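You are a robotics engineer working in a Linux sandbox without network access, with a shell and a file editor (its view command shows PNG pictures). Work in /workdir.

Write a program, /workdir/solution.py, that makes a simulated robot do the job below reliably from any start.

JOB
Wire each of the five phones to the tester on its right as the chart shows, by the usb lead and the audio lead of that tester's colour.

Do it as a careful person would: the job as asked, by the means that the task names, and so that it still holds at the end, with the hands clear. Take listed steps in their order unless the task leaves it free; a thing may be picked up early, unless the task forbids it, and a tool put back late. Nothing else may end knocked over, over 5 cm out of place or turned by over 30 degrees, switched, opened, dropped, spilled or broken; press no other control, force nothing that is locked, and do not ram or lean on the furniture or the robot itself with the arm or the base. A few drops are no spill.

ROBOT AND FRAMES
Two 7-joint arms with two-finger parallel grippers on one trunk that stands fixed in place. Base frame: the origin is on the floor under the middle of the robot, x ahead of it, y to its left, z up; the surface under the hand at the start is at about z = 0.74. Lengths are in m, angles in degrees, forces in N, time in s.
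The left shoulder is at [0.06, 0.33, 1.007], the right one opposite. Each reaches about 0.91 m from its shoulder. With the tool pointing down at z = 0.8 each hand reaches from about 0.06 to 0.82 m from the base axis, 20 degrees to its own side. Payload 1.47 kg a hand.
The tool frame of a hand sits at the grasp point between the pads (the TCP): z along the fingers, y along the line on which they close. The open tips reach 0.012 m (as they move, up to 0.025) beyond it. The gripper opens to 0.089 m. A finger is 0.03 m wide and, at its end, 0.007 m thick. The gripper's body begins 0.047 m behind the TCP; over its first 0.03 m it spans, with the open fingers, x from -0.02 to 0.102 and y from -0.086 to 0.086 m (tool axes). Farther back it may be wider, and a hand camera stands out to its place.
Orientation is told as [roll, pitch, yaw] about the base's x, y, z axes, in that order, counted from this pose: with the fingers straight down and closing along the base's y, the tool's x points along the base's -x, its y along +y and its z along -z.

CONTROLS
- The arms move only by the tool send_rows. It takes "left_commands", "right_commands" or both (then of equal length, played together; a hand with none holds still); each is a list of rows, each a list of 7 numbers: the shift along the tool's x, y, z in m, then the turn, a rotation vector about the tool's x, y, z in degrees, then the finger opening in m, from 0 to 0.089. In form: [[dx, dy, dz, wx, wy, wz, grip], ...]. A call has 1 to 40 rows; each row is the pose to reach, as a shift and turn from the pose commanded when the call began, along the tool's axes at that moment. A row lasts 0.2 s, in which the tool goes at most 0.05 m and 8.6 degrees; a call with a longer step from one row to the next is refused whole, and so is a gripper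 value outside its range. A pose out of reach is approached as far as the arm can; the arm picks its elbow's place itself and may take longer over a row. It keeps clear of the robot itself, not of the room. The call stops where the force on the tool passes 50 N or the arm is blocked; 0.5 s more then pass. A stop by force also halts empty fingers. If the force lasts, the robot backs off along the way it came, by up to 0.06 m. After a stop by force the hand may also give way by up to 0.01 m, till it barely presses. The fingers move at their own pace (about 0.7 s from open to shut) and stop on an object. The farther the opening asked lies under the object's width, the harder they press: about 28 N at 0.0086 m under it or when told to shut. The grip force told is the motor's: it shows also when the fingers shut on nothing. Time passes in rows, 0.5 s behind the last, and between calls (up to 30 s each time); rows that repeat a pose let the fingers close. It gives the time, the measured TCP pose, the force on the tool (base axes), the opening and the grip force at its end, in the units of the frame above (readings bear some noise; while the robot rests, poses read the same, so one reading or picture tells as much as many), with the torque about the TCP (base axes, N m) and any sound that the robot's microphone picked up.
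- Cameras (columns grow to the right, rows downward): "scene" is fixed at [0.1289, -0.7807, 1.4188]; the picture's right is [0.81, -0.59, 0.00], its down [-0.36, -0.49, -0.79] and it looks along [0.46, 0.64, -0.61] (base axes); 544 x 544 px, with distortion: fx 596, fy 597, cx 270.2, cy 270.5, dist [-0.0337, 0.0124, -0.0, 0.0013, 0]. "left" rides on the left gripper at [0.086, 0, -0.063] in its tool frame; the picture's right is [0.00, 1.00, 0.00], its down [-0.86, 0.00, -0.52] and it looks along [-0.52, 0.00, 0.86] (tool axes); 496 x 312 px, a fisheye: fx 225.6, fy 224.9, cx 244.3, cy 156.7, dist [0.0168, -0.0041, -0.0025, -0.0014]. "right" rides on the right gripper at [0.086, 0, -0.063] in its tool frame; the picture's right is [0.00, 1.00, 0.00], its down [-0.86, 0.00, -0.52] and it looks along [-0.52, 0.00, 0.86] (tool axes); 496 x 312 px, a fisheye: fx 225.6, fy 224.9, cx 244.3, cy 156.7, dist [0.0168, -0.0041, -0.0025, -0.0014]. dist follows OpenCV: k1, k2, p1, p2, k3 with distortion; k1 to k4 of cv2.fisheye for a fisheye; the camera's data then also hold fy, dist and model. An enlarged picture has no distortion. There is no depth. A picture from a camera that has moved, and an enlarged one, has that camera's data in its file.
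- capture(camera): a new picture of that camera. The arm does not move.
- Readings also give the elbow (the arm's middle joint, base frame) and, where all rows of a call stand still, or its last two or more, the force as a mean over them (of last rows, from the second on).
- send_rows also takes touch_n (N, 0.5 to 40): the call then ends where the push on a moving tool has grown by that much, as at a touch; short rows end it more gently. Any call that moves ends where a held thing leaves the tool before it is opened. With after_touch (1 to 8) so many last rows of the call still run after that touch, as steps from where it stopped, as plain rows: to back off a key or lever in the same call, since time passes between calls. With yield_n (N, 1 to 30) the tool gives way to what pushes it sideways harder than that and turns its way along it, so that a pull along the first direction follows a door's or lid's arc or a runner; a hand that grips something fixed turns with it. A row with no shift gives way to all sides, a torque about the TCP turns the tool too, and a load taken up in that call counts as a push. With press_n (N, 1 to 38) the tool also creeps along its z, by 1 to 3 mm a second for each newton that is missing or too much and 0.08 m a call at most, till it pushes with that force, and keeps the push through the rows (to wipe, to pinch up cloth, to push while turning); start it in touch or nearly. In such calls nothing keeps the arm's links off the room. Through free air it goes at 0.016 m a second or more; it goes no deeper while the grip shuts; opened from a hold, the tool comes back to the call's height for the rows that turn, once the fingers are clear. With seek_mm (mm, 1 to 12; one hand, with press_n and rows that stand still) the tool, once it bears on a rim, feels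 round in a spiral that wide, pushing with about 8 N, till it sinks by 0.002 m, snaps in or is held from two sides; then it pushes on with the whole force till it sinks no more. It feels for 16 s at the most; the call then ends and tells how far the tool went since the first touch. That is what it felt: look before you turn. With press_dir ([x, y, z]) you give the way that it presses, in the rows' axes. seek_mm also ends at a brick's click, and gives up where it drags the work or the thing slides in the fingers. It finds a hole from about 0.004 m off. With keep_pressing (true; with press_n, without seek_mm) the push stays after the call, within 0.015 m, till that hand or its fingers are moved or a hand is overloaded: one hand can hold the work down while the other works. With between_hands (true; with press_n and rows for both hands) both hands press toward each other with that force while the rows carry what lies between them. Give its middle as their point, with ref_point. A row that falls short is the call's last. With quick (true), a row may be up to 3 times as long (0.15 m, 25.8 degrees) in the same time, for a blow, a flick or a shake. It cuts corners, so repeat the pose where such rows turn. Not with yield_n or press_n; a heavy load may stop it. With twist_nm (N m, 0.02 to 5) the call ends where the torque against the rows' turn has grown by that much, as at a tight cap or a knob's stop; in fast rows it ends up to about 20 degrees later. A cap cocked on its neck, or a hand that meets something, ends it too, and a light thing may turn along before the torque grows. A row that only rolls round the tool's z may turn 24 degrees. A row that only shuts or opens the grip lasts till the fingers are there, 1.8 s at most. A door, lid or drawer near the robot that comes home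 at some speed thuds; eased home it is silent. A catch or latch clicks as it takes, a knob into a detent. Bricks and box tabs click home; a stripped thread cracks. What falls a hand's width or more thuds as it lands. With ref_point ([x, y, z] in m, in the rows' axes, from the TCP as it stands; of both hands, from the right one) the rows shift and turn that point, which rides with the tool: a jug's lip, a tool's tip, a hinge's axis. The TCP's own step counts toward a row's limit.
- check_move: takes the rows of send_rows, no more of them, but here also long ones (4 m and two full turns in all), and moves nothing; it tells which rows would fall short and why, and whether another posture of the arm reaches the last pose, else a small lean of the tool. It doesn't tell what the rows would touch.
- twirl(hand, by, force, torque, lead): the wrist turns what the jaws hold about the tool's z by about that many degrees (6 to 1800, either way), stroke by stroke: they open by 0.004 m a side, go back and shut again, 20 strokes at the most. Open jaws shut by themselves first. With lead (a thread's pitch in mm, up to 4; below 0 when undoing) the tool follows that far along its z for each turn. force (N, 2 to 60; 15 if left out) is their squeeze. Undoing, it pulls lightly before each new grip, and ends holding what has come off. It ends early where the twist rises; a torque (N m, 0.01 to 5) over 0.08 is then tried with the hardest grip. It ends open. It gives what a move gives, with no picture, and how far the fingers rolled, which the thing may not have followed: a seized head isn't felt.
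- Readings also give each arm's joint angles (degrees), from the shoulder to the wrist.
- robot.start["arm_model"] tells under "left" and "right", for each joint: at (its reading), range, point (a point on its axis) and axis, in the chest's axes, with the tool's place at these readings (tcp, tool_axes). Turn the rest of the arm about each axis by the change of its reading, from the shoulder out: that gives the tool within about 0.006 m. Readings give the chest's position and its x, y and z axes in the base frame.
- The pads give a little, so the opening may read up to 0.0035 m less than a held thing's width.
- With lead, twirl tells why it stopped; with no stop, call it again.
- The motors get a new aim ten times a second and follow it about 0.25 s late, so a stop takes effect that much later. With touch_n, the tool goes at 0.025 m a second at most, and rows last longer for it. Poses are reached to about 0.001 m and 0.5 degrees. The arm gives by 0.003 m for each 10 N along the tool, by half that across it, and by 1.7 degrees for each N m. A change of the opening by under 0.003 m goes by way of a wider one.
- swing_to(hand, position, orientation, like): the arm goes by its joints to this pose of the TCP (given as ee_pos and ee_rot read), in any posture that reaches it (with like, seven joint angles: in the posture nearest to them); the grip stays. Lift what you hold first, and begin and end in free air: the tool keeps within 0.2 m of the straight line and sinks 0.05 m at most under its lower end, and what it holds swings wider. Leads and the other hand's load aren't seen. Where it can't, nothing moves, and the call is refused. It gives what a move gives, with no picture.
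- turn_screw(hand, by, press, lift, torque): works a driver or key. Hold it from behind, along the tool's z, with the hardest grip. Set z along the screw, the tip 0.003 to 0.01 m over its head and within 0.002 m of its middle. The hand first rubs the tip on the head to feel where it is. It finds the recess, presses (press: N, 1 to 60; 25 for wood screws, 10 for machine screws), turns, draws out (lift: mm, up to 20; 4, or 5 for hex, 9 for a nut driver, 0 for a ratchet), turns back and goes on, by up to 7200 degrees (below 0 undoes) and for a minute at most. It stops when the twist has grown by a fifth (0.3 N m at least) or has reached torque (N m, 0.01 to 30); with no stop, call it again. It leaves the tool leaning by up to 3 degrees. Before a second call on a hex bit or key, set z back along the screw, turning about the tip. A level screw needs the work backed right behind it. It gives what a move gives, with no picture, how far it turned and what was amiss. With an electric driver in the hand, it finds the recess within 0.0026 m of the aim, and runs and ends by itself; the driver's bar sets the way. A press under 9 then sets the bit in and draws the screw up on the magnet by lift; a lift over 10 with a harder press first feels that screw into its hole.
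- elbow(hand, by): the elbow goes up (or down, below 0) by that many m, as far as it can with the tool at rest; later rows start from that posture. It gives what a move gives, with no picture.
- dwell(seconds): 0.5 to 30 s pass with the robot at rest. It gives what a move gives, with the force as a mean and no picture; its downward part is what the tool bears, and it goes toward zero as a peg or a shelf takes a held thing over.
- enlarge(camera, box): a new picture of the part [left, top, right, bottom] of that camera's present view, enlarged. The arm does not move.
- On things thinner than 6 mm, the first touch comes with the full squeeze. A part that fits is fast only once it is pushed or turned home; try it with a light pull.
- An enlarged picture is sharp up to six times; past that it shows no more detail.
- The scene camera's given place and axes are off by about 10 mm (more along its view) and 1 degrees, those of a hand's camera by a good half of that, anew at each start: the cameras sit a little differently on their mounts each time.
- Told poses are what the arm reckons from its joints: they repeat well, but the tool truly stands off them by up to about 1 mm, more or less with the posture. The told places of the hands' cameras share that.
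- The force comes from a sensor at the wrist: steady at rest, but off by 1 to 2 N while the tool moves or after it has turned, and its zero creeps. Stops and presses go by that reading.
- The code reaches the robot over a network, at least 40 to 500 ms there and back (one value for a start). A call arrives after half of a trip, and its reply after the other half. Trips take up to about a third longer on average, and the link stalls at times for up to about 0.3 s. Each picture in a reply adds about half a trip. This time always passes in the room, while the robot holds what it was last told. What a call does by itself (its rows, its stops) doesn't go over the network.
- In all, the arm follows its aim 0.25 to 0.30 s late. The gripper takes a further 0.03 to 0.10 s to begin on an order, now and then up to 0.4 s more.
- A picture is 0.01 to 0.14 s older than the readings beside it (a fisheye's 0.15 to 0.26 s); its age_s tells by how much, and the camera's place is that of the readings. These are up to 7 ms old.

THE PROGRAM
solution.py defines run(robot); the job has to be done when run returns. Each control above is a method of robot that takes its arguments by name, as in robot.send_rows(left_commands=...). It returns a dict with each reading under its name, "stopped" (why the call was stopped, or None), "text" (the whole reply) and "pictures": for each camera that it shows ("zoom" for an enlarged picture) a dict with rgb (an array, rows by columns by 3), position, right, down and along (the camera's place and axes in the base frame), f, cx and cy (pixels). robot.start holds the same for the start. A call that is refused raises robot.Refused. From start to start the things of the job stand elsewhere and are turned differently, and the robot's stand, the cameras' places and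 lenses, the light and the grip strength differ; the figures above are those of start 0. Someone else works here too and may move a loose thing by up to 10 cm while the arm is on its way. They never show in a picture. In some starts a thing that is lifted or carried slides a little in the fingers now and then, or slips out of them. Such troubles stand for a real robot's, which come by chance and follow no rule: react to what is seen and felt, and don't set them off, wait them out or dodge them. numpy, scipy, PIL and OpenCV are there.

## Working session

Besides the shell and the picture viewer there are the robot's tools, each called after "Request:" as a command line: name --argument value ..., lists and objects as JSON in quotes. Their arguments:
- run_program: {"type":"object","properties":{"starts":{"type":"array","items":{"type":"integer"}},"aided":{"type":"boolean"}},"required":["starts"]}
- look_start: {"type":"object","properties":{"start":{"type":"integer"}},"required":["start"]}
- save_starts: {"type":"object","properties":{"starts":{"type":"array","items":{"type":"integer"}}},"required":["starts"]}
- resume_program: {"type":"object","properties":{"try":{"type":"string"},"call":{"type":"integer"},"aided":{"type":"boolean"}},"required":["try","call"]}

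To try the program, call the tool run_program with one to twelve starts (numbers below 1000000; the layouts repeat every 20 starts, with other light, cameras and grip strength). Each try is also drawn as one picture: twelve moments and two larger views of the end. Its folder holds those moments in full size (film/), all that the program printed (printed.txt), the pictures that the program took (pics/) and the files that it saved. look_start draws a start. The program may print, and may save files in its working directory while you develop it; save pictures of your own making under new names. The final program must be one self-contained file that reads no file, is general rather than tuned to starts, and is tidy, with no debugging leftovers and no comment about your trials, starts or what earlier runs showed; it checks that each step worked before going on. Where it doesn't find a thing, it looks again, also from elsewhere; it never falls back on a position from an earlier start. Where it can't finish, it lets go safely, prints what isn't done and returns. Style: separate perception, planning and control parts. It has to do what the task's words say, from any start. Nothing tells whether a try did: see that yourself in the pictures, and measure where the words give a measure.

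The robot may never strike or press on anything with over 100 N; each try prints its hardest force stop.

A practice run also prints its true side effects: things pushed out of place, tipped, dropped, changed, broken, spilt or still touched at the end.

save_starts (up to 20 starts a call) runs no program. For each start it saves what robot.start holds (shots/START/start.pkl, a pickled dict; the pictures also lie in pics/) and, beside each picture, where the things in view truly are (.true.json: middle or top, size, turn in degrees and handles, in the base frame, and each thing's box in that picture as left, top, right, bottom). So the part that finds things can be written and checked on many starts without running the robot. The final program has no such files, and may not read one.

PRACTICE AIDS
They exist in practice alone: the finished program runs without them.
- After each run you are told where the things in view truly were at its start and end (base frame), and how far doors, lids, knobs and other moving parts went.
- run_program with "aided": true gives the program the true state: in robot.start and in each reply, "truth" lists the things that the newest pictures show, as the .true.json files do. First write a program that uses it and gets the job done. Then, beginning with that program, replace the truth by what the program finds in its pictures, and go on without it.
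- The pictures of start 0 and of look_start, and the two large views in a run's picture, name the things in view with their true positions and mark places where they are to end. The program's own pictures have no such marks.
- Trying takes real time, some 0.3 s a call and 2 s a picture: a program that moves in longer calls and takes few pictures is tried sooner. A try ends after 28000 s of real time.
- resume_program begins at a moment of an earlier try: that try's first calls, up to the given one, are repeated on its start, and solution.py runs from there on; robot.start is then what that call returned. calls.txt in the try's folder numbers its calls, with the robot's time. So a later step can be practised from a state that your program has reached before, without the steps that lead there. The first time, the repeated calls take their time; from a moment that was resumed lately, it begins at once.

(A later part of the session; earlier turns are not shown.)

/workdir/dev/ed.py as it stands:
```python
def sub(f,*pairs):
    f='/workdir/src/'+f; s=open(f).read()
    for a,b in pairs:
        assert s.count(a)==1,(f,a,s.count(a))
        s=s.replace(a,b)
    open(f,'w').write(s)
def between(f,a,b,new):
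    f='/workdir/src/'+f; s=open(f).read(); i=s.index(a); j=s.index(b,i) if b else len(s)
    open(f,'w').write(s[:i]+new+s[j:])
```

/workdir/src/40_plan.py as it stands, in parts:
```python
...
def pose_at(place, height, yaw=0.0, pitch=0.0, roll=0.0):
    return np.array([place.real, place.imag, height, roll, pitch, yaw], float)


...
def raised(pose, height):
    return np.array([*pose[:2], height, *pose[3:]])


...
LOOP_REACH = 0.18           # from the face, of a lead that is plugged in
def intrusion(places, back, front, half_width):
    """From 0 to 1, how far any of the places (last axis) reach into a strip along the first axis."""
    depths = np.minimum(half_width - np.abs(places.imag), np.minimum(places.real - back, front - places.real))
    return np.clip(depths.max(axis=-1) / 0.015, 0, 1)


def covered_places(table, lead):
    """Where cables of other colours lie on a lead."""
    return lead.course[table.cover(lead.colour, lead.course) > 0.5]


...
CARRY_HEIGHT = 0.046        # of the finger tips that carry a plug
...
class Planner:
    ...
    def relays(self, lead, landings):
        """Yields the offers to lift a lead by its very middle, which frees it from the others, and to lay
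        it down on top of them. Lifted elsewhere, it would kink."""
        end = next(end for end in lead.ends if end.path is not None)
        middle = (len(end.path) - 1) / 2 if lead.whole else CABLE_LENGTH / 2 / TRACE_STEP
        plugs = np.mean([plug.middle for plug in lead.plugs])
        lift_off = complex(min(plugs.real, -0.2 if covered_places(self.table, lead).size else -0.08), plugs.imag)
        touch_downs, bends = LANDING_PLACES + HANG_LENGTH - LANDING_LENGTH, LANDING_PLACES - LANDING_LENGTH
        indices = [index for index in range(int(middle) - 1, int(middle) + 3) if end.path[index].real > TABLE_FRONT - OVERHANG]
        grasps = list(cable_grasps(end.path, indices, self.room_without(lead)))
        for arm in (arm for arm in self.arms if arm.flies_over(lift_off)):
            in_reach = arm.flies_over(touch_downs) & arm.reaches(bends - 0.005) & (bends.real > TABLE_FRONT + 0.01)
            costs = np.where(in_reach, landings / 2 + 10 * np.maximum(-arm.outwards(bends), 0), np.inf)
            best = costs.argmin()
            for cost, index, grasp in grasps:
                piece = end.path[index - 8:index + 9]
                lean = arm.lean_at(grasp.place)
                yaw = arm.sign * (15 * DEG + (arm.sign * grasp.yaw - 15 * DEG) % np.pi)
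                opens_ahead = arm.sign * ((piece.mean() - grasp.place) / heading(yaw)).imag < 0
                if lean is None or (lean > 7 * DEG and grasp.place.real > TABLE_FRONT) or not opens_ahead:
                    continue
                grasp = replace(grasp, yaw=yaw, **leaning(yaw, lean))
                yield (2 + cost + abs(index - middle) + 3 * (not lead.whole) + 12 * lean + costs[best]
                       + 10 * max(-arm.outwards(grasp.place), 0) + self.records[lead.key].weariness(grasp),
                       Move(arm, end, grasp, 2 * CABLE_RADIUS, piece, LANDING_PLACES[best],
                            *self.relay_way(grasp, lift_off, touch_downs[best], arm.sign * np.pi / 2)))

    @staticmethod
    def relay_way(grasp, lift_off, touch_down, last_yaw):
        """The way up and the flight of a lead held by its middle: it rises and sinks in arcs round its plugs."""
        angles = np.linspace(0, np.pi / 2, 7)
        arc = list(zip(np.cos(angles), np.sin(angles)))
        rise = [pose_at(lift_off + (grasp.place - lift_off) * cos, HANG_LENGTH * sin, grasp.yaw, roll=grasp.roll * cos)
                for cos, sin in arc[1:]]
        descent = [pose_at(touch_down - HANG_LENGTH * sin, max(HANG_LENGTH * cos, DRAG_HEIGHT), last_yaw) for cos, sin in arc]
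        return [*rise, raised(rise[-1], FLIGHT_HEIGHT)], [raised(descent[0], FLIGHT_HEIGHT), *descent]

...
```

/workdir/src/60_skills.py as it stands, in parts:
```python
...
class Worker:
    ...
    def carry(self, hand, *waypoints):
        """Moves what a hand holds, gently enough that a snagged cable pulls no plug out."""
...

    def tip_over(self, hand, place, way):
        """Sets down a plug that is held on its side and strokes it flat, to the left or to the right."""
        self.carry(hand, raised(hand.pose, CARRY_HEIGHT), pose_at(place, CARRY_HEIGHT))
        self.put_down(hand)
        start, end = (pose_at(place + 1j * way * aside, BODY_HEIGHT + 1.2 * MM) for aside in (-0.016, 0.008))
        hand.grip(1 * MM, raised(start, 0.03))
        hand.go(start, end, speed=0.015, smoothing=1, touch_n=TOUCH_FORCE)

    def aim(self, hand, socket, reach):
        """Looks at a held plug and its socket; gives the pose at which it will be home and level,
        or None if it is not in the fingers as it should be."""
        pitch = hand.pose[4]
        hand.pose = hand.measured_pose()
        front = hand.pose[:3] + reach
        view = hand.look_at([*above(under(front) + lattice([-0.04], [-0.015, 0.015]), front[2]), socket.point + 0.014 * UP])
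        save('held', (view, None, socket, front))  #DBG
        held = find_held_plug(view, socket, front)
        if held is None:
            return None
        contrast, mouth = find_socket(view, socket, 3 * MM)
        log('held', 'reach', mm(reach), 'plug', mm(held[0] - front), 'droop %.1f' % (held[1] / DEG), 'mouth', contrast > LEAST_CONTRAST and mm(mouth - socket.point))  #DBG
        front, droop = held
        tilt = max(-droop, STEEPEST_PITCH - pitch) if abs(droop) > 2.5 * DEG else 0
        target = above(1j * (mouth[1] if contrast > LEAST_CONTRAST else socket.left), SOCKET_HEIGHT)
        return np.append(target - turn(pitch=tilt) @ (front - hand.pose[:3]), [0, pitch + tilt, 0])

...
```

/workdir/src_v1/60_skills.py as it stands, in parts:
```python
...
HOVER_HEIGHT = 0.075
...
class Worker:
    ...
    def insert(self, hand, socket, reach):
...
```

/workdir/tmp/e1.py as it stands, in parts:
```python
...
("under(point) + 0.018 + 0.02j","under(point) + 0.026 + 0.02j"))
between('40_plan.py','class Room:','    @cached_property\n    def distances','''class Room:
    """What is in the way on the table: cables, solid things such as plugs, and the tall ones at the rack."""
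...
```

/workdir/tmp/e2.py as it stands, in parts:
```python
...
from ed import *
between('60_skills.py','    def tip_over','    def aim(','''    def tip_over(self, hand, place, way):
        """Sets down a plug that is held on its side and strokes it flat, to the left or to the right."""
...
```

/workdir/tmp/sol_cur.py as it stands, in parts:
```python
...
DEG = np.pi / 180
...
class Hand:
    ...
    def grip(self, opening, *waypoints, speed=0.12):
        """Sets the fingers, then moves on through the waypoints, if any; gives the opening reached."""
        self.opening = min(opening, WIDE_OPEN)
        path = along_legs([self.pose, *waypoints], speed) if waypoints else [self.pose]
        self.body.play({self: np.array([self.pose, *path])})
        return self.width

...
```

```bash
cd /workdir && cat > tmp/e.py <<'EOF'
import sys; sys.path.insert(0,'dev')
from ed import *
sub('40_plan.py',
("""        plugs = np.mean([plug.middle for plug in lead.plugs])
        lift_off = complex(min(plugs.real, -0.2 if covered_places(self.table, lead).size else -0.08), plugs.imag)
""","""        lift_off = self.lift_off(lead)
"""),
("""    @staticmethod
    def relay_way(""","""    def lift_off(self, lead):
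        \"\"\"The place over which a lead is raised: that of its plugs, or else well behind the cables that may lie
        on it, so that it slips out from under them. Pulled up round one, it would kink.\"\"\"
        plugs = np.mean([plug.middle for plug in lead.plugs])
        covered = covered_places(self.table, lead).size or any(
            socket.colour == lead.colour and intrusion(lead.course - 1j * socket.left, -LOOP_REACH, 0.05, 0.06)
            for socket in self.progress.seated)
        return complex(min(plugs.real, -0.25 if covered else -0.08), plugs.imag)

    @staticmethod
    def relay_way("""))
between('60_skills.py',"    def tip_over(","    def aim(",'''    def tip_over(self, hand, place, way):
        """Lets a plug that is held on its side down aslant, to the left or the right, so that it comes to lie flat."""
        aslant = pose_at(place, 0.032, hand.sign * 5 * DEG, roll=way * 40 * DEG)
        self.carry(hand, raised(hand.pose, CARRY_HEIGHT), raised(aslant, CARRY_HEIGHT), aslant)
        hand.grip(0.025, pose_at(place, HOVER_HEIGHT))

''')
EOF
cat dev/ed.py; python3 tmp/e.py && grep -n -B2 -A9 "def tip_over" src/60_skills.py && dev/mk.sh && cp -r src src_v7
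```

```text
def sub(f,*pairs):
    f='/workdir/src/'+f; s=open(f).read()
    for a,b in pairs:
        assert s.count(a)==1,(f,a,s.count(a))
        s=s.replace(a,b)
    open(f,'w').write(s)
def between(f,a,b,new):
    f='/workdir/src/'+f; s=open(f).read(); i=s.index(a); j=s.index(b,i) if b else len(s)
    open(f,'w').write(s[:i]+new+s[j:])
275-        return np.array([((plug.front - under(tips)) / heading(plug.yaw)).real, 0, height / 2 - tips[2]])
276-
277:    def tip_over(self, hand, place, way):
278-        """Lets a plug that is held on its side down aslant, to the left or the right, so that it comes to lie flat."""
279-        aslant = pose_at(place, 0.032, hand.sign * 5 * DEG, roll=way * 40 * DEG)
280-        self.carry(hand, raised(hand.pose, CARRY_HEIGHT), raised(aslant, CARRY_HEIGHT), aslant)
281-        hand.grip(0.025, pose_at(place, HOVER_HEIGHT))
282-
283-    def aim(self, hand, socket, reach):
284-        """Looks at a held plug and its socket; gives the pose at which it will be home and level,
285-        or None if it is not in the fingers as it should be."""
286-        pitch = hand.pose[4]
```

Request:
run_program --starts '[100,101,104,106,110,114,115,118,112,102,107,111]'

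```text
start 100: the program ran to its end; ended at 1286 s after 611 calls; force stops 0; side effects: none; picture: runs/028_start100/film.png
truly, at the start (base frame, m): red charging lead middle [0.37, 0.101, 0.743]; red small usb plug middle [0.468, 0.123, 0.744], turned -90.0 degrees; red wide usb plug middle [0.468, 0.081, 0.744], turned -90.0 degrees; red audio lead middle [0.34, 0.16, 0.742]; red audio plug middle [0.433, 0.205, 0.744], turned -76.0 degrees; red audio plug middle [0.443, 0.164, 0.744], turned -76.0 degrees; yellow charging lead middle [0.398, 0.369, 0.742]; yellow small usb plug middle [0.495, 0.345, 0.744], turned -116.0 degrees; yellow wide usb plug middle [0.477, 0.307, 0.744], turned -116.0 degrees; yellow audio lead middle [0.387, 0.027, 0.742]; yellow audio plug middle [0.489, 0.011, 0.744], turned -110.0 degrees; yellow audio plug middle [0.474, -0.029, 0.744], turned -109.0 degrees; green charging lead middle [0.405, -0.165, 0.742]; green small usb plug middle [0.504, -0.15, 0.744], turned -93.0 degrees; green wide usb plug middle [0.501, -0.192, 0.744], turned -93.0 degrees; green audio lead middle [0.44, 0.123, 0.742]
truly, at the end (base frame, m): red charging lead middle [0.515, 0.232, 0.765]; red small usb plug middle [0.589, 0.306, 0.776], turned -90.0 degrees; red wide usb plug middle [0.589, 0.247, 0.776], turned -90.0 degrees; red audio lead middle [0.497, 0.278, 0.758]; red audio plug middle [0.593, 0.332, 0.776], turned -90.0 degrees; red audio plug middle [0.593, 0.215, 0.776], turned -90.0 degrees; yellow charging lead middle [0.493, 0.118, 0.76]; yellow small usb plug middle [0.589, 0.148, 0.776], turned -90.0 degrees; yellow wide usb plug middle [0.588, 0.089, 0.776], turned -90.0 degrees; yellow audio lead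 middle [0.497, 0.12, 0.758]; yellow audio plug middle [0.593, 0.175, 0.776], turned -91.0 degrees; yellow audio plug middle [0.593, 0.057, 0.776], turned -90.0 degrees; green charging lead middle [0.494, -0.037, 0.759]; green small usb plug middle [0.589, -0.01, 0.776], turned -90.0 degrees; green wide usb plug middle [0.589, -0.069, 0.776], turned -90.0 degrees; green audio lead middle [0.496, -0.042, 0.761]
All plugs are seated.
wall 1892 cpu 202 moves 15 seeks 0 setbacks 0

start 101: the program ran to its end; ended at 1555 s after 668 calls; force stops 0; side effects: none; picture: runs/028_start101/film.png
truly, at the start (base frame, m): red charging lead middle [0.445, 0.115, 0.742]; red small usb plug middle [0.53, 0.173, 0.744], turned -66.0 degrees; red wide usb plug middle [0.54, 0.134, 0.745], turned -64.0 degrees; red audio lead middle [0.499, 0.301, 0.742]; red audio plug middle [0.598, 0.27, 0.744], turned -119.0 degrees; red audio plug middle [0.577, 0.233, 0.744], turned -119.0 degrees; yellow charging lead middle [0.397, 0.339, 0.742]; yellow small usb plug middle [0.495, 0.353, 0.744], turned -94.0 degrees; yellow wide usb plug middle [0.493, 0.311, 0.745], turned -94.0 degrees; yellow audio lead middle [0.493, -0.007, 0.742]; yellow audio plug middle [0.59, 0.027, 0.744], turned -82.0 degrees; yellow audio plug middle [0.595, -0.014, 0.744], turned -82.0 degrees; green charging lead middle [0.479, -0.193, 0.742]; green small usb plug middle [0.568, -0.148, 0.744], turned -75.0 degrees; green wide usb plug middle [0.579, -0.188, 0.744], turned -75.0 degrees; green audio lead middle [0.513, 0.087, 0.743]
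truly, at the end (base frame, m): red charging lead middle [0.544, 0.278, 0.759]; red small usb plug middle [0.639, 0.306, 0.776], turned -90.0 degrees; red wide usb plug middle [0.639, 0.247, 0.776], turned -90.0 degrees; red audio lead middle [0.546, 0.274, 0.759]; red audio plug middle [0.643, 0.332, 0.776], turned -90.0 degrees; red audio plug middle [0.643, 0.215, 0.776], turned -90.0 degrees; yellow charging lead middle [0.544, 0.118, 0.76]; yellow small usb plug middle [0.639, 0.148, 0.776], turned -90.0 degrees; yellow wide usb plug middle [0.639, 0.089, 0.776], turned -90.0 degrees; yellow audio lead middle [0.547, 0.117, 0.758]; yellow audio plug middle [0.643, 0.174, 0.776], turned -90.0 degrees; yellow audio plug middle [0.643, 0.057, 0.776], turned -90.0 degrees; green charging lead middle [0.544, -0.041, 0.758]; green small usb plug middle [0.639, -0.009, 0.776], turned -90.0 degrees; green wide usb plug middle [0.639, -0.069, 0.776], turned -90.0 degrees; green audio lead middle [0.546, -0.038, 0.76]
All plugs are seated.
wall 2267 cpu 257 moves 18 seeks 0 setbacks 3

start 104: the program ran to its end; ended at 1434 s after 688 calls; force stops 0; side effects: none; picture: runs/028_start104/film.png
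truly, at the start (base frame, m): red charging lead middle [0.382, 0.188, 0.742]; red small usb plug middle [0.48, 0.168, 0.744], turned -114.0 degrees; red wide usb plug middle [0.463, 0.13, 0.744], turned -113.0 degrees; red audio lead middle [0.442, 0.169, 0.745]; red audio plug middle [0.542, 0.183, 0.744], turned -92.0 degrees; red audio plug middle [0.541, 0.141, 0.744], turned -92.0 degrees; yellow charging lead middle [0.372, 0.354, 0.742]; yellow small usb plug middle [0.468, 0.326, 0.744], turned -118.0 degrees; yellow wide usb plug middle [0.447, 0.289, 0.744], turned -118.0 degrees; yellow audio lead middle [0.417, 0.039, 0.742]; yellow audio plug middle [0.515, 0.007, 0.744], turned -120.0 degrees; yellow audio plug middle [0.494, -0.029, 0.744], turned -120.0 degrees; green charging lead middle [0.439, -0.166, 0.742]; green small usb plug middle [0.537, -0.145, 0.744], turned -90.0 degrees; green wide usb plug middle [0.537, -0.187, 0.744], turned -90.0 degrees; green audio lead middle [0.432, 0.113, 0.746]
truly, at the end (base frame, m): red charging lead middle [0.494, 0.279, 0.759]; red small usb plug middle [0.589, 0.306, 0.776], turned -90.0 degrees; red wide usb plug middle [0.589, 0.247, 0.775], turned -90.0 degrees; red audio lead middle [0.547, 0.269, 0.748]; red audio plug middle [0.587, 0.179, 0.744], turned -170.0 degrees; red audio plug middle [0.556, 0.178, 0.745], turned -165.0 degrees; yellow charging lead middle [0.494, 0.114, 0.758]; yellow small usb plug middle [0.589, 0.148, 0.776], turned -90.0 degrees; yellow wide usb plug middle [0.589, 0.089, 0.776], turned -90.0 degrees; yellow audio lead middle [0.498, 0.108, 0.761]; yellow audio plug middle [0.593, 0.174, 0.776], turned -90.0 degrees; yellow audio plug middle [0.593, 0.057,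 0.776], turned -90.0 degrees; green charging lead middle [0.494, -0.045, 0.759]; green small usb plug middle [0.589, -0.009, 0.776], turned -90.0 degrees; green wide usb plug middle [0.589, -0.069, 0.776], turned -90.0 degrees; green audio lead middle [0.497, -0.035, 0.761]
Not done: red audio lead into the phone.
Not done: red audio lead into the tester.
wall 2117 cpu 244 moves 18 seeks 0 setbacks 6

start 106: the program ran to its end; ended at 2255 s after 1274 calls; force stops 0; side effects: none; picture: runs/028_start106/film.png
truly, at the start (base frame, m): red charging lead middle [0.383, 0.128, 0.742]; red small usb plug middle [0.46, 0.192, 0.744], turned -62.0 degrees; red wide usb plug middle [0.479, 0.155, 0.744], turned -62.0 degrees; red audio lead middle [0.446, 0.279, 0.742]; red audio plug middle [0.549, 0.284, 0.744], turned -99.0 degrees; red audio plug middle [0.542, 0.243, 0.744], turned -99.0 degrees; yellow charging lead middle [0.366, 0.352, 0.742]; yellow small usb plug middle [0.463, 0.327, 0.744], turned -116.0 degrees; yellow wide usb plug middle [0.443, 0.29, 0.745], turned -116.0 degrees; yellow audio lead middle [0.439, -0.007, 0.742]; yellow audio plug middle [0.537, 0.026, 0.744], turned -83.0 degrees; yellow audio plug middle [0.542, -0.016, 0.744], turned -83.0 degrees; green charging lead middle [0.384, -0.184, 0.743]; green small usb plug middle [0.478, -0.154, 0.744], turned -86.0 degrees; green wide usb plug middle [0.486, -0.193, 0.744], turned -83.0 degrees; green audio lead middle [0.363, 0.01, 0.743]
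truly, at the end (base frame, m): red charging lead middle [0.493, 0.279, 0.76]; red small usb plug middle [0.589, 0.306, 0.776], turned -90.0 degrees; red wide usb plug middle [0.589, 0.247, 0.776], turned -90.0 degrees; red audio lead middle [0.496, 0.275, 0.759]; red audio plug middle [0.593, 0.332, 0.776], turned -90.0 degrees; red audio plug middle [0.593, 0.215, 0.776], turned -90.0 degrees; yellow charging lead middle [0.494, 0.123, 0.758]; yellow small usb plug middle [0.589, 0.148, 0.776], turned -90.0 degrees; yellow wide usb plug middle [0.589, 0.089, 0.776], turned -90.0 degrees; yellow audio lead middle [0.496, 0.117, 0.761]; yellow audio plug middle [0.593, 0.174, 0.776], turned -90.0 degrees; yellow audio plug middle [0.593, 0.057, 0.776], turned -90.0 degrees; green charging lead middle [0.507, -0.074, 0.76]; green small usb plug middle [0.589, -0.01, 0.776], turned -89.0 degrees; green wide usb plug middle [0.589, -0.069, 0.776], turned -90.0 degrees; green audio lead middle [0.496, -0.045, 0.761]
Not done: blue usb lead into the phone.
wall 3371 cpu 325 moves 34 seeks 1 setbacks 29

start 110: the program ran to its end; ended at 1188 s after 594 calls; force stops 0; side effects: none; picture: runs/028_start110/film.png
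truly, at the start (base frame, m): red charging lead middle [0.412, 0.151, 0.742]; red small usb plug middle [0.509, 0.175, 0.744], turned -88.0 degrees; red wide usb plug middle [0.51, 0.133, 0.744], turned -88.0 degrees; red audio lead middle [0.506, 0.196, 0.742]; red audio plug middle [0.59, 0.23, 0.744], turned -59.0 degrees; red audio plug middle [0.612, 0.194, 0.744], turned -59.0 degrees; yellow charging lead middle [0.441, 0.313, 0.742]; yellow small usb plug middle [0.535, 0.346, 0.744], turned -82.0 degrees; yellow wide usb plug middle [0.54, 0.305, 0.744], turned -82.0 degrees; yellow audio lead middle [0.474, 0.015, 0.742]; yellow audio plug middle [0.577, 0.018, 0.744], turned -100.0 degrees; yellow audio plug middle [0.57, -0.023, 0.744], turned -100.0 degrees; green charging lead middle [0.492, -0.129, 0.742]; green small usb plug middle [0.59, -0.142, 0.744], turned -109.0 degrees; green wide usb plug middle [0.579, -0.182, 0.744], turned -109.0 degrees; green audio lead middle [0.48, 0.106, 0.742]
truly, at the end (base frame, m): red charging lead middle [0.544, 0.28, 0.759]; red small usb plug middle [0.639, 0.306, 0.776], turned -90.0 degrees; red wide usb plug middle [0.639, 0.247, 0.776], turned -90.0 degrees; red audio lead middle [0.551, 0.294, 0.759]; red audio plug middle [0.643, 0.332, 0.776], turned -90.0 degrees; red audio plug middle [0.643, 0.215, 0.776], turned -90.0 degrees; yellow charging lead middle [0.544, 0.119, 0.758]; yellow small usb plug middle [0.639, 0.148, 0.776], turned -90.0 degrees; yellow wide usb plug middle [0.639, 0.089, 0.776], turned -90.0 degrees; yellow audio lead middle [0.546, 0.116, 0.761]; yellow audio plug middle [0.643, 0.174, 0.776], turned -90.0 degrees; yellow audio plug middle [0.643, 0.057, 0.776], turned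 -90.0 degrees; green charging lead middle [0.546, -0.031, 0.757]; green small usb plug middle [0.639, -0.01, 0.776], turned -90.0 degrees; green wide usb plug middle [0.639, -0.069, 0.776], turned -90.0 degrees; green audio lead middle [0.547, -0.05, 0.76]
All plugs are seated.
wall 1755 cpu 185 moves 12 seeks 1 setbacks 3

start 114: the program ran to its end; ended at 1312 s after 631 calls; force stops 0; side effects: none; picture: runs/028_start114/film.png
truly, at the start (base frame, m): red charging lead middle [0.431, 0.058, 0.742]; red small usb plug middle [0.53, 0.073, 0.744], turned -94.0 degrees; red wide usb plug middle [0.527, 0.031, 0.744], turned -94.0 degrees; red audio lead middle [0.497, 0.106, 0.742]; red audio plug middle [0.592, 0.138, 0.744], turned -75.0 degrees; red audio plug middle [0.603, 0.097, 0.744], turned -75.0 degrees; yellow charging lead middle [0.483, 0.233, 0.742]; yellow small usb plug middle [0.582, 0.247, 0.744], turned -94.0 degrees; yellow wide usb plug middle [0.579, 0.205, 0.744], turned -94.0 degrees; yellow audio lead middle [0.513, -0.121, 0.742]; yellow audio plug middle [0.611, -0.087, 0.744], turned -82.0 degrees; yellow audio plug middle [0.614, -0.128, 0.744], turned -84.0 degrees; green charging lead middle [0.515, -0.253, 0.742]; green small usb plug middle [0.614, -0.24, 0.744], turned -94.0 degrees; green wide usb plug middle [0.611, -0.281, 0.744], turned -94.0 degrees; green audio lead middle [0.521, 0.001, 0.742]
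truly, at the end (base frame, m): red charging lead middle [0.544, 0.178, 0.76]; red small usb plug middle [0.639, 0.206, 0.776], turned -90.0 degrees; red wide usb plug middle [0.639, 0.147, 0.776], turned -90.0 degrees; red audio lead middle [0.547, 0.182, 0.758]; red audio plug middle [0.643, 0.232, 0.776], turned -90.0 degrees; red audio plug middle [0.643, 0.115, 0.776], turned -90.0 degrees; yellow charging lead middle [0.543, 0.017, 0.76]; yellow small usb plug middle [0.639, 0.048, 0.776], turned -90.0 degrees; yellow wide usb plug middle [0.639, -0.011, 0.776], turned -90.0 degrees; yellow audio lead middle [0.558, 0.017, 0.76]; yellow audio plug middle [0.643, -0.043, 0.776], turned -90.0 degrees; yellow audio plug middle [0.643, 0.074, 0.776], turned -90.0 degrees; green charging lead middle [0.546, -0.137, 0.756]; green small usb plug middle [0.639, -0.109, 0.776], turned -90.0 degrees; green wide usb plug middle [0.639, -0.169, 0.775], turned -90.0 degrees; green audio lead middle [0.562, -0.172, 0.761]
All plugs are seated.
wall 1888 cpu 203 moves 15 seeks 2 setbacks 1

start 115: the program ran to its end; ended at 1477 s after 699 calls; force stops 0; side effects: none; picture: runs/028_start115/film.png
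truly, at the start (base frame, m): red charging lead middle [0.473, 0.14, 0.742]; red small usb plug middle [0.567, 0.174, 0.744], turned -83.0 degrees; red wide usb plug middle [0.572, 0.132, 0.744], turned -83.0 degrees; red audio lead middle [0.447, 0.254, 0.742]; red audio plug middle [0.548, 0.275, 0.744], turned -90.0 degrees; red audio plug middle [0.548, 0.233, 0.744], turned -90.0 degrees; yellow charging lead middle [0.446, 0.315, 0.742]; yellow small usb plug middle [0.54, 0.35, 0.744], turned -81.0 degrees; yellow wide usb plug middle [0.546, 0.308, 0.744], turned -81.0 degrees; yellow audio lead middle [0.456, 0.043, 0.744]; yellow audio plug middle [0.556, 0.014, 0.744], turned -115.0 degrees; yellow audio plug middle [0.534, -0.022, 0.744], turned -115.0 degrees; green charging lead middle [0.486, -0.154, 0.742]; green small usb plug middle [0.586, -0.143, 0.744], turned -95.0 degrees; green wide usb plug middle [0.582, -0.184, 0.744], turned -95.0 degrees; green audio lead middle [0.454, 0.081, 0.742]
truly, at the end (base frame, m): red charging lead middle [0.545, 0.267, 0.761]; red small usb plug middle [0.639, 0.306, 0.776], turned -90.0 degrees; red wide usb plug middle [0.639, 0.247, 0.776], turned -90.0 degrees; red audio lead middle [0.546, 0.274, 0.759]; red audio plug middle [0.643, 0.333, 0.776], turned -91.0 degrees; red audio plug middle [0.643, 0.215, 0.776], turned -90.0 degrees; yellow charging lead middle [0.544, 0.119, 0.759]; yellow small usb plug middle [0.639, 0.148, 0.776], turned -90.0 degrees; yellow wide usb plug middle [0.639, 0.089, 0.776], turned -90.0 degrees; yellow audio lead middle [0.547, 0.121, 0.762]; yellow audio plug middle [0.643, 0.174, 0.776], turned -90.0 degrees; yellow audio plug middle [0.643, 0.057, 0.776],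 turned -90.0 degrees; green charging lead middle [0.544, -0.037, 0.76]; green small usb plug middle [0.639, -0.009, 0.776], turned -90.0 degrees; green wide usb plug middle [0.639, -0.069, 0.777], turned -90.0 degrees; green audio lead middle [0.547, -0.045, 0.757]
All plugs are seated.
wall 2110 cpu 229 moves 18 seeks 2 setbacks 7

start 118: the program ran to its end; ended at 1637 s after 674 calls; force stops 0; side effects: none; picture: runs/028_start118/film.png
truly, at the start (base frame, m): red charging lead middle [0.402, 0.2, 0.742]; red small usb plug middle [0.501, 0.185, 0.744], turned -111.0 degrees; red wide usb plug middle [0.486, 0.146, 0.744], turned -111.0 degrees; red audio lead middle [0.452, 0.311, 0.745]; red audio plug middle [0.551, 0.287, 0.744], turned -115.0 degrees; red audio plug middle [0.533, 0.249, 0.744], turned -115.0 degrees; yellow charging lead middle [0.373, 0.336, 0.742]; yellow small usb plug middle [0.473, 0.333, 0.744], turned -103.0 degrees; yellow wide usb plug middle [0.463, 0.292, 0.744], turned -103.0 degrees; yellow audio lead middle [0.422, 0.01, 0.742]; yellow audio plug middle [0.525, 0.007, 0.744], turned -104.0 degrees; yellow audio plug middle [0.515, -0.034, 0.744], turned -104.0 degrees; green charging lead middle [0.374, -0.147, 0.742]; green small usb plug middle [0.474, -0.143, 0.744], turned -100.0 degrees; green wide usb plug middle [0.467, -0.185, 0.744], turned -100.0 degrees; green audio lead middle [0.412, 0.072, 0.742]
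truly, at the end (base frame, m): red charging lead middle [0.493, 0.279, 0.761]; red small usb plug middle [0.589, 0.306, 0.776], turned -90.0 degrees; red wide usb plug middle [0.589, 0.247, 0.776], turned -90.0 degrees; red audio lead middle [0.496, 0.274, 0.76]; red audio plug middle [0.593, 0.332, 0.776], turned -90.0 degrees; red audio plug middle [0.593, 0.215, 0.776], turned -90.0 degrees; yellow charging lead middle [0.494, 0.117, 0.76]; yellow small usb plug middle [0.589, 0.148, 0.776], turned -90.0 degrees; yellow wide usb plug middle [0.589, 0.089, 0.776], turned -90.0 degrees; yellow audio lead middle [0.497, 0.117, 0.758]; yellow audio plug middle [0.593, 0.174, 0.776], turned -90.0 degrees; yellow audio plug middle [0.593, 0.057, 0.776], turned -90.0 degrees; green charging lead middle [0.494, -0.039, 0.758]; green small usb plug middle [0.589, -0.009, 0.776], turned -90.0 degrees; green wide usb plug middle [0.589, -0.069, 0.776], turned -90.0 degrees; green audio lead middle [0.496, -0.04, 0.759]
All plugs are seated.
wall 2153 cpu 226 moves 20 seeks 0 setbacks 4

start 112: the program ran to its end; ended at 1151 s after 571 calls; force stops 0; side effects: none; picture: runs/028_start112/film.png
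truly, at the start (base frame, m): red charging lead middle [0.534, 0.235, 0.745]; red small usb plug middle [0.633, 0.234, 0.744], turned -104.0 degrees; red wide usb plug middle [0.623, 0.193, 0.744], turned -104.0 degrees; red audio lead middle [0.46, 0.241, 0.742]; red audio plug middle [0.545, 0.3, 0.744], turned -67.0 degrees; red audio plug middle [0.56, 0.264, 0.744], turned -67.0 degrees; yellow charging lead middle [0.504, 0.317, 0.743]; yellow small usb plug middle [0.574, 0.389, 0.744], turned -57.0 degrees; yellow wide usb plug middle [0.596, 0.353, 0.744], turned -58.0 degrees; yellow audio lead middle [0.554, 0.03, 0.742]; yellow audio plug middle [0.651, 0.064, 0.744], turned -83.0 degrees; yellow audio plug middle [0.657, 0.023, 0.744], turned -83.0 degrees; green charging lead middle [0.541, -0.12, 0.742]; green small usb plug middle [0.638, -0.097, 0.744], turned -88.0 degrees; green wide usb plug middle [0.64, -0.139, 0.744], turned -88.0 degrees; green audio lead middle [0.503, 0.163, 0.742]
truly, at the end (base frame, m): red charging lead middle [0.594, 0.324, 0.762]; red small usb plug middle [0.689, 0.356, 0.776], turned -90.0 degrees; red wide usb plug middle [0.689, 0.297, 0.776], turned -90.0 degrees; red audio lead middle [0.597, 0.322, 0.758]; red audio plug middle [0.693, 0.382, 0.776], turned -90.0 degrees; red audio plug middle [0.693, 0.265, 0.776], turned -90.0 degrees; yellow charging lead middle [0.594, 0.173, 0.76]; yellow small usb plug middle [0.689, 0.198, 0.776], turned -90.0 degrees; yellow wide usb plug middle [0.689, 0.139, 0.776], turned -91.0 degrees; yellow audio lead middle [0.597, 0.169, 0.76]; yellow audio plug middle [0.693, 0.224, 0.776], turned -90.0 degrees; yellow audio plug middle [0.693, 0.107, 0.776], turned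 -90.0 degrees; green charging lead middle [0.594, 0.011, 0.758]; green small usb plug middle [0.689, 0.04, 0.776], turned -90.0 degrees; green wide usb plug middle [0.689, -0.018, 0.776], turned -90.0 degrees; green audio lead middle [0.596, 0.008, 0.76]
All plugs are seated.
wall 1711 cpu 185 moves 13 seeks 0 setbacks 1

start 102: the program ran to its end; ended at 1300 s after 619 calls; force stops 0; side effects: none; picture: runs/028_start102/film.png
truly, at the start (base frame, m): red charging lead middle [0.534, 0.177, 0.742]; red small usb plug middle [0.634, 0.188, 0.744], turned -96.0 degrees; red wide usb plug middle [0.629, 0.147, 0.744], turned -96.0 degrees; red audio lead middle [0.463, 0.251, 0.742]; red audio plug middle [0.566, 0.253, 0.744], turned -100.0 degrees; red audio plug middle [0.558, 0.212, 0.744], turned -100.0 degrees; yellow charging lead middle [0.525, 0.353, 0.742]; yellow small usb plug middle [0.624, 0.34, 0.744], turned -109.0 degrees; yellow wide usb plug middle [0.61, 0.301, 0.744], turned -109.0 degrees; yellow audio lead middle [0.477, -0.01, 0.743]; yellow audio plug middle [0.582, 0.014, 0.744], turned -85.0 degrees; yellow audio plug middle [0.574, -0.026, 0.744], turned -84.0 degrees; green charging lead middle [0.556, -0.164, 0.742]; green small usb plug middle [0.656, -0.154, 0.744], turned -96.0 degrees; green wide usb plug middle [0.651, -0.196, 0.744], turned -96.0 degrees; green audio lead middle [0.565, 0.052, 0.742]
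truly, at the end (base frame, m): red charging lead middle [0.594, 0.277, 0.76]; red small usb plug middle [0.689, 0.306, 0.776], turned -90.0 degrees; red wide usb plug middle [0.689, 0.247, 0.776], turned -90.0 degrees; red audio lead middle [0.596, 0.275, 0.759]; red audio plug middle [0.693, 0.332, 0.776], turned -90.0 degrees; red audio plug middle [0.693, 0.215, 0.776], turned -90.0 degrees; yellow charging lead middle [0.615, 0.076, 0.766]; yellow small usb plug middle [0.689, 0.148, 0.776], turned -89.0 degrees; yellow wide usb plug middle [0.689, 0.089, 0.775], turned -89.0 degrees; yellow audio lead middle [0.597, 0.114, 0.757]; yellow audio plug middle [0.693, 0.174, 0.776], turned -90.0 degrees; yellow audio plug middle [0.693, 0.057, 0.776], turned -90.0 degrees; green charging lead middle [0.594, -0.038, 0.759]; green small usb plug middle [0.689, -0.009, 0.776], turned -90.0 degrees; green wide usb plug middle [0.689, -0.069, 0.776], turned -90.0 degrees; green audio lead middle [0.597, -0.031, 0.761]
All plugs are seated.
wall 1918 cpu 181 moves 13 seeks 0 setbacks 2

start 107: the program ran to its end; ended at 1593 s after 752 calls; force stops 1, the hardest at 50 N; side effects: none; picture: runs/028_start107/film.png
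truly, at the start (base frame, m): red charging lead middle [0.498, 0.104, 0.744]; red small usb plug middle [0.593, 0.139, 0.744], turned -79.0 degrees; red wide usb plug middle [0.596, 0.1, 0.744], turned -82.0 degrees; red audio lead middle [0.417, 0.194, 0.742]; red audio plug middle [0.519, 0.198, 0.744], turned -98.0 degrees; red audio plug middle [0.516, 0.163, 0.744], turned -98.0 degrees; yellow charging lead middle [0.473, 0.23, 0.743]; yellow small usb plug middle [0.556, 0.287, 0.744], turned -68.0 degrees; yellow wide usb plug middle [0.57, 0.247, 0.744], turned -69.0 degrees; yellow audio lead middle [0.503, -0.037, 0.742]; yellow audio plug middle [0.606, -0.033, 0.744], turned -100.0 degrees; yellow audio plug middle [0.599, -0.075, 0.744], turned -100.0 degrees; green charging lead middle [0.412, -0.214, 0.742]; green small usb plug middle [0.507, -0.184, 0.744], turned -84.0 degrees; green wide usb plug middle [0.511, -0.225, 0.744], turned -84.0 degrees; green audio lead middle [0.494, 0.08, 0.744]
truly, at the end (base frame, m): red charging lead middle [0.558, 0.194, 0.772]; red small usb plug middle [0.639, 0.256, 0.776], turned -90.0 degrees; red wide usb plug middle [0.639, 0.197, 0.776], turned -90.0 degrees; red audio lead middle [0.547, 0.224, 0.757]; red audio plug middle [0.643, 0.282, 0.776], turned -90.0 degrees; red audio plug middle [0.643, 0.165, 0.776], turned -90.0 degrees; yellow charging lead middle [0.583, 0.046, 0.768]; yellow small usb plug middle [0.638, 0.099, 0.776], turned 87.0 degrees; yellow wide usb plug middle [0.639, 0.039, 0.776], turned 90.0 degrees; yellow audio lead middle [0.551, 0.08, 0.758]; yellow audio plug middle [0.643, 0.124, 0.776], turned -90.0 degrees; yellow audio plug middle [0.643, 0.007, 0.776], turned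 -90.0 degrees; green charging lead middle [0.544, -0.087, 0.759]; green small usb plug middle [0.639, -0.059, 0.776], turned -90.0 degrees; green wide usb plug middle [0.639, -0.119, 0.776], turned -90.0 degrees; green audio lead middle [0.564, -0.122, 0.771]
All plugs are seated.
wall 2336 cpu 224 moves 19 seeks 0 setbacks 4

start 111: the program ran to its end; ended at 1306 s after 661 calls; force stops 0; side effects: none; picture: runs/028_start111/film.png
truly, at the start (base frame, m): red charging lead middle [0.327, 0.141, 0.743]; red small usb plug middle [0.418, 0.187, 0.744], turned -72.0 degrees; red wide usb plug middle [0.424, 0.149, 0.744], turned -75.0 degrees; red audio lead middle [0.405, 0.246, 0.742]; red audio plug middle [0.498, 0.291, 0.744], turned -76.0 degrees; red audio plug middle [0.508, 0.25, 0.744], turned -76.0 degrees; yellow charging lead middle [0.312, 0.372, 0.742]; yellow small usb plug middle [0.405, 0.335, 0.744], turned -124.0 degrees; yellow wide usb plug middle [0.381, 0.301, 0.744], turned -124.0 degrees; yellow audio lead middle [0.374, 0.018, 0.742]; yellow audio plug middle [0.477, 0.006, 0.744], turned -109.0 degrees; yellow audio plug middle [0.463, -0.034, 0.744], turned -109.0 degrees; green charging lead middle [0.312, -0.15, 0.744]; green small usb plug middle [0.409, -0.146, 0.744], turned -98.0 degrees; green wide usb plug middle [0.409, -0.182, 0.745], turned -100.0 degrees; green audio lead middle [0.401, 0.141, 0.742]
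truly, at the end (base frame, m): red charging lead middle [0.443, 0.275, 0.76]; red small usb plug middle [0.539, 0.306, 0.776], turned -90.0 degrees; red wide usb plug middle [0.539, 0.247, 0.776], turned -90.0 degrees; red audio lead middle [0.446, 0.274, 0.759]; red audio plug middle [0.543, 0.332, 0.776], turned -90.0 degrees; red audio plug middle [0.543, 0.215, 0.776], turned -90.0 degrees; yellow charging lead middle [0.448, 0.137, 0.76]; yellow small usb plug middle [0.539, 0.148, 0.776], turned -90.0 degrees; yellow wide usb plug middle [0.539, 0.089, 0.776], turned -90.0 degrees; yellow audio lead middle [0.447, 0.116, 0.756]; yellow audio plug middle [0.543, 0.174, 0.776], turned -90.0 degrees; yellow audio plug middle [0.543, 0.057, 0.776], turned -90.0 degrees; green charging lead middle [0.445, -0.038, 0.756]; green small usb plug middle [0.539, -0.009, 0.776], turned -90.0 degrees; green wide usb plug middle [0.539, -0.069, 0.776], turned -90.0 degrees; green audio lead middle [0.447, -0.044, 0.76]
All plugs are seated.
wall 2371 cpu 213 moves 19 seeks 0 setbacks 5
```

```bash
cd /workdir && python3 dev/an.py '028_*' | cut -c1-2600
```

```text
== 028_start100: [s1 16 yut/lP] rap/lr [s3 9 rap/lr] rat/l rap/l rup/lr rup/l rut/l~-3 [s9 17 gap/lP] [s10 9 yap/lr] yat/l [s12 -18 yap/l p17 DROOP6] [s13 12 bup/lr] gup/rr gup/r gut/r gat/r gap/l [s19 12 pap/rr] [s20 12 bap/rr] bap/r bat/r put/r pup/rb pup/r pap/rr pat/r~2 [s28 -18 pap/r p-17 DROOP6 PUSH-F[-3.3]] bup/lr bup/rr but/r bup/r [s33 14 yut/lc] yut/l yup/l
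== 028_start101: [s1 8 yup/lr] rat/l rap/l [s4 8 rup/lr] [s5 22 rup/lr] gap/lr rut/l rup/l [s9 16 gap/lr] yap/lr yat/l yap/l yup/lr yut/l~1 [s15 -20 yup/l p-17 !MISS] yup/l [s17 8 bup/lr] gup/rr gup/r gut/r gap/lr gat/r gap/l~2 [s24 20 bap/rr !MISS] [s25 23 bup/rr] [s26 22 pap/rr !MISS] [s27 16 pap/rr] [s28 13 but/r] bup/lc bup/lb bup/r [s32 14 bap/rr] pup/r put/r pap/rr pat/r~1 pap/r bat/r~-1 bap/r~-22
== 028_start102: [s1 9 yup/lr] rap/lr rat/l rap/l rup/lr rut/l rup/l [s8 12 yup/l] yut/l [s10 11 gap/lr] yap/lr yap/l yat/l~-2 [s14 9 gup/rr] bup/rr but/r bup/r gut/r gup/r~-12 gap/lr [s21 10 bap/rr] pup/rr pup/r put/r pap/rr pap/r~2 pat/rc pat/r~2 [s29 8 bap/rr] bap/r bat/r~-22 [s32 13 gat/r p3] [s33 -9 gap/r p22 !MISS] [s34 -15 gap/l !MISS] [s35 -10 gap/l p3 DROOP7 PUSH-F[-4.0]]
== 028_start104: [s1 10 bap/rr] put/r pup/r [s4 18 pap/rr !MISS] [s5 18 bap/rr] pap/rr pap/r [s8 -17 pat/r p-16 !MISS] pat/r [s10 14 gup/rr] [s11 11 bup/rr] [s12 11 but/r] bup/r bat/r bap/r [s16 10 yap/rr] gup/rr gup/r gut/r gap/lr gat/r~2 gap/l [s23 12 yup/lr] rup/lr [s25 15 rut/l] rup/l~0 [s27 5 rap/lr !CAUGHT] [s28 16 yup/lr] [s29 9 rap/lP !CAUGHT] yup/l yut/l~-16 [s32 19 rap/lc !HIGH] [s33 35 yap/rr] [s34 38 yap/l p-3] yat/lc yat/r~18 [s37 NONE] [s38 10 rap/lr !CAUGHT] [s39 NONE] [s40 NONE] [s41 NONE GAPS red small 1.0 wide 4.3 audio None audio None PUSH-F[-1.0] GAPS red wide 1.2 audio None audio None GAPS red audio None audio None]
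== 028_start106: [s1 8 bap/rr] put/r pup/rb pup/r pap/rr pap/r~-1 [s7 -17 pat/r p-15 !MISS] [s8 -16 pat/r DROOP-12 PUSH-F[-17.3] SEEK-F[-17.0] !NOTIN POP GAPS purple small None wide 0.7 audio 0.4 GAPS purple small None GAPS purple small None] pup/rb pat/r~-4 pup/rb [s12 -3 pup/rc !GONE] pup/rc pup/rc pup/r [s16 9 yup/lr] rat/l rap/l [s19 8 rup/lr] yut/l yup/l rut/l~1 rup/l [s24 11 gap/lr] yap/lr yat/l~0 yap/l~-13 [s28 15 gup/rr] bup/rr [s30 16 bup/r !MISS] [s31 9 bup/rr] [s32 16 bup/r !MISS] but/r bup/r [s35 8 bap/rr !GONE] gut/r gup/r [s38 10 bap/lb !CAUGHT] [s39 13 bat/lc !MISS] [s40 14 bat/rP !CAUGHT] [s41 13 bap/r p20] [s42 3 bat/lc !MISS] [s43 -4 bat/lc !CAUGHT] [s44 4 bat/lc !GONE] [s45 7 bat/lc POP GAPS green small 0.4 wide None GAPS green wide None GAPS green wide None GAPS blue small 0.4 wide 1.5 audio 0.9 PUSH-F[0.9]] [s46 9 gut/lc !CAUGHT POP] gut/r~-16 [s48 -18 bat/r p0 !CAUGHT] [s49 -14 bat/r !CAUGHT POP GAPS blue small None wide 0.2 audio 1.4 PUSH-F[-0.1] GAPS blue small None audio 0.9 GAPS blue small None] [s50 -12 bat/r POP] [s51 -1 bup/rc !MISS] bup/rc [s53 -18 bup/r p15 !SIDE] [s54 2 bup/rc !CAUGHT] [s55 -16 bup/r !SIDE] [s56 3 bup/rc !CAUGHT] gap/lr [s58 3 gat/r p-22 DROOP-6 PUSH-F[-0.8]] [s59 -18 gap/l p-14 DROOP-6] [s60 5 bup/rc !CAUGHT] [s61 10 bup/rc !CAUGHT POP GAPS blue wide -9.0 audio 0.7 audio 1.4 PUSH-F[-0.7]] [s62 -12 bup/l p15 !MISS POP] [s63 -10 bup/r !MISS] [s64 -7 bup/lb !MISS] [s65 -7 bup/l p-14 !SIDE] [s66 -3 bup/r !SIDE] bup/rb [s68 -20 bup/r !SIDE] [s69 4 bup/lc !CAUGHT] [s70 NONE] [s71 NONE] [s72 NONE GAPS blue small None wide -9.0 audio 1.9 audio 0.7 PUSH-F[-0.8] GAPS blue small None audio 1.1 GAPS blue small None]
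== 028_start107: [s1 18 bap/rr] pup/rr pup/r put/r pap/rr pat/r pap/r gup/rr bup/rr bup/r but/r~16 bap/rr bap/r bat/r~-22 [s15 8 yap/rr] gup/rr gup/r gut/r [s19 15 gap/lr !CAUGHT] [s20 18 gap/lr] [s21 10 gat/r PUSH-F[-0.2] GAPS green audio 5.1] gap/r yap/rr [s24 9 yap/l] [s25 -18 yat/r p8 PUSH-F[-1.7]] [s26 17 rap/lr] [s27 12 yut/lc] rap/lr rat/l~0 rap/l [s31 7 rup/lr !GONE] [s32 12 rup/lr] rut/l rup/l [s35 9 yup/lr] yut/l~-4 [s37 -4 yup/lc !CAUGHT POP] [s38 -20 yup/l p-1 GAPS yellow small -0.4 wide None audio -0.4 audio -0.4 GAPS yellow wide None GAPS yellow wide None] yut/lc [s40 -18 yut/l p19 !NOTIN] [s41 -16 yut/r DROOP-6]
== 028_start110: [s1 8 bap/rP] pup/r put/r pap/rr pap/r pat/r [s7 16 bup/rr] gup/rr bup/r but/r bap/r bat/r [s13 12 yap/rr] [s14 8 gut/r PUSH-F[-32.8] SEEK-F[-6.7] !NOTIN] [s15 8 gup/rr] [s16 0 gup/r DROOP6] gut/r [s18 5 gap/lr !MISS] [s19 8 gap/lr] gat/r gap/l [s22 12 yup/lr] [s23 8 rap/lr] rat/l rap/l rup/lr rup/l~-1 rut/l yup/l yut/l~11 [s31 8 yat/rr] yap/l~-3 [s33 -18 yat/l p-2 !MISS] yat/r
== 028_start111: [s1 10 yup/lr !MISS] [s2 14 bap/rr !MISS] [s3 17 yut/lP !CAUGHT] rat/l rap/l rup/lr rup/l rut/l~2 [s9 10 gat/lP] yap/lr yap/l yat/l [s13 11 yut/rc !MISS] [s14 12 yup/rc] [s15 8 yup/lr] yup/l~7 yut/l [s18 13 gup/rr] bup/lr gup/r gut/r [s22 12 pap/rr] [s23 10 bap/rr] bat/r bap/r put/r pup/rb pup/r pap/rr pap/r~0 pat/r bup/lr but/r~-2 bup/r~-3 [s35 14 gap/lc !MISS] [s36 16 gap/lc] [s37 8 gap/lr] gat/r [s39 -20 gap/l p-3 DROOP10]
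== 028_start112: [s1 16 bap/rr] pup/rr pup/r put/r pap/rr pap/r pat/r~3 [s8 9 gup/rr] bap/r bat/r bup/rr but/r bup/r [s14 14 yap/lP] gup/rr gup/l gut/r~-1 gat/r gap/l [s20 20 yup/lr] rap/lr [s22 13 rat/l] rap/l rup/lr rut/l rup/l~2 yup/l [s28 -19 yut/l p-0 DROOP6] [s29 14 yat/lc !MISS] [s30 15 yap/lc] yap/l yat/lb yat/l
== 028_start114: [s1 8 bap/rr] pup/r put/r [s4 15 yut/lP] rap/lr rap/l rat/l rup/lr rup/l rut/l [s11 11 gap/rr] [s12 3 yap/rr !MISS] yat/rb [s14 3 yap/l PUSH-F[-0.2]] yat/r yut/r yup/l bup/rr gup/rr gut/r gup/r gap/rr gap/r~-1 [s24 -18 gat/r p1 DROOP6 PUSH-F[-11.1] SEEK-F[-4.3] GAPS green audio 8.2 PUSH-F[-6.3] PUSH-F[-12.6] SEEK-T[-1.3]] [s25 12 bap/rr] pap/rr pat/r~0 pap/rb pap/r bat/r bap/rb bap/r~-8 bup/rr but/r~0 bup/r~-3
== 028_start115: bap/rr pup/r put/r [s4 8 pap/rr] [s5 8 yup/lP] rat/l rap/l rup/lr [s9 9 pat/r DROOP10 PUSH-F[-12.5] SEEK-T[-0.0]] [s10 -9 pap/rc !MISS] [s11 -1 pap/rc !MISS] [s12 1 pap/rc !MISS] [s13 2 pap/rc !MISS] [s14 4 pap/rc !CAUGHT] pap/rc pap/r [s17 10 rut/l p16] rup/lb rup/l [s20 10 gup/rr] bat/r~-0 bap/lb bap/r bup/rr but/r bup/r [s27 17 yap/lP] gap/lr yap/l [s30 -20 yat/r PUSH-F[-11.2] SEEK-T[0.5]] yut/l yup/l [s33 14 gup/rr] gap/l [s35 -18 gat/r p20 !MISS] [s36 -14 gat/r !MISS] [s37 -11 gat/l p-18 DROOP5] [s38 8 gup/rr] gup/r~-4 [s40 -17 gut/r p-1 GAPS yellow small 1.3 wide 1.1 audio 1.3 audio 1.1 PUSH-F[-0.4] PUSH-F[-0.8] GAPS purple small 2.1 wide 0.1 audio 0.3 audio 0.0 PUSH-F[0.2] GAPS purple small 1.3]
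== 028_start118: [s1 15 yup/lr] rat/l rap/l rup/lr rut/l rup/l~0 [s7 10 gap/lr] yap/lr [s9 8 yat/l] [s10 -9 yap/lc !MISS] yap/lc yap/l yup/lr yup/l~-5 yut/l~6 bup/lr gup/rr gup/r gut/r gap/lr [s21 1 gap/l p-3 DROOP6] [s22 -5 gat/lc !GONE] gat/r~-21 [s24 12 pap/rr] bup/rr but/r bup/r [s28 14 pup/rr !MISS] [s29 17 bap/rr] [s30 11 bap/r] bat/r [s32 4 pup/rr !GONE] put/rb put/r pup/rb pup/r pap/rr [s38 11 pap/rr] pap/r pat/r
```

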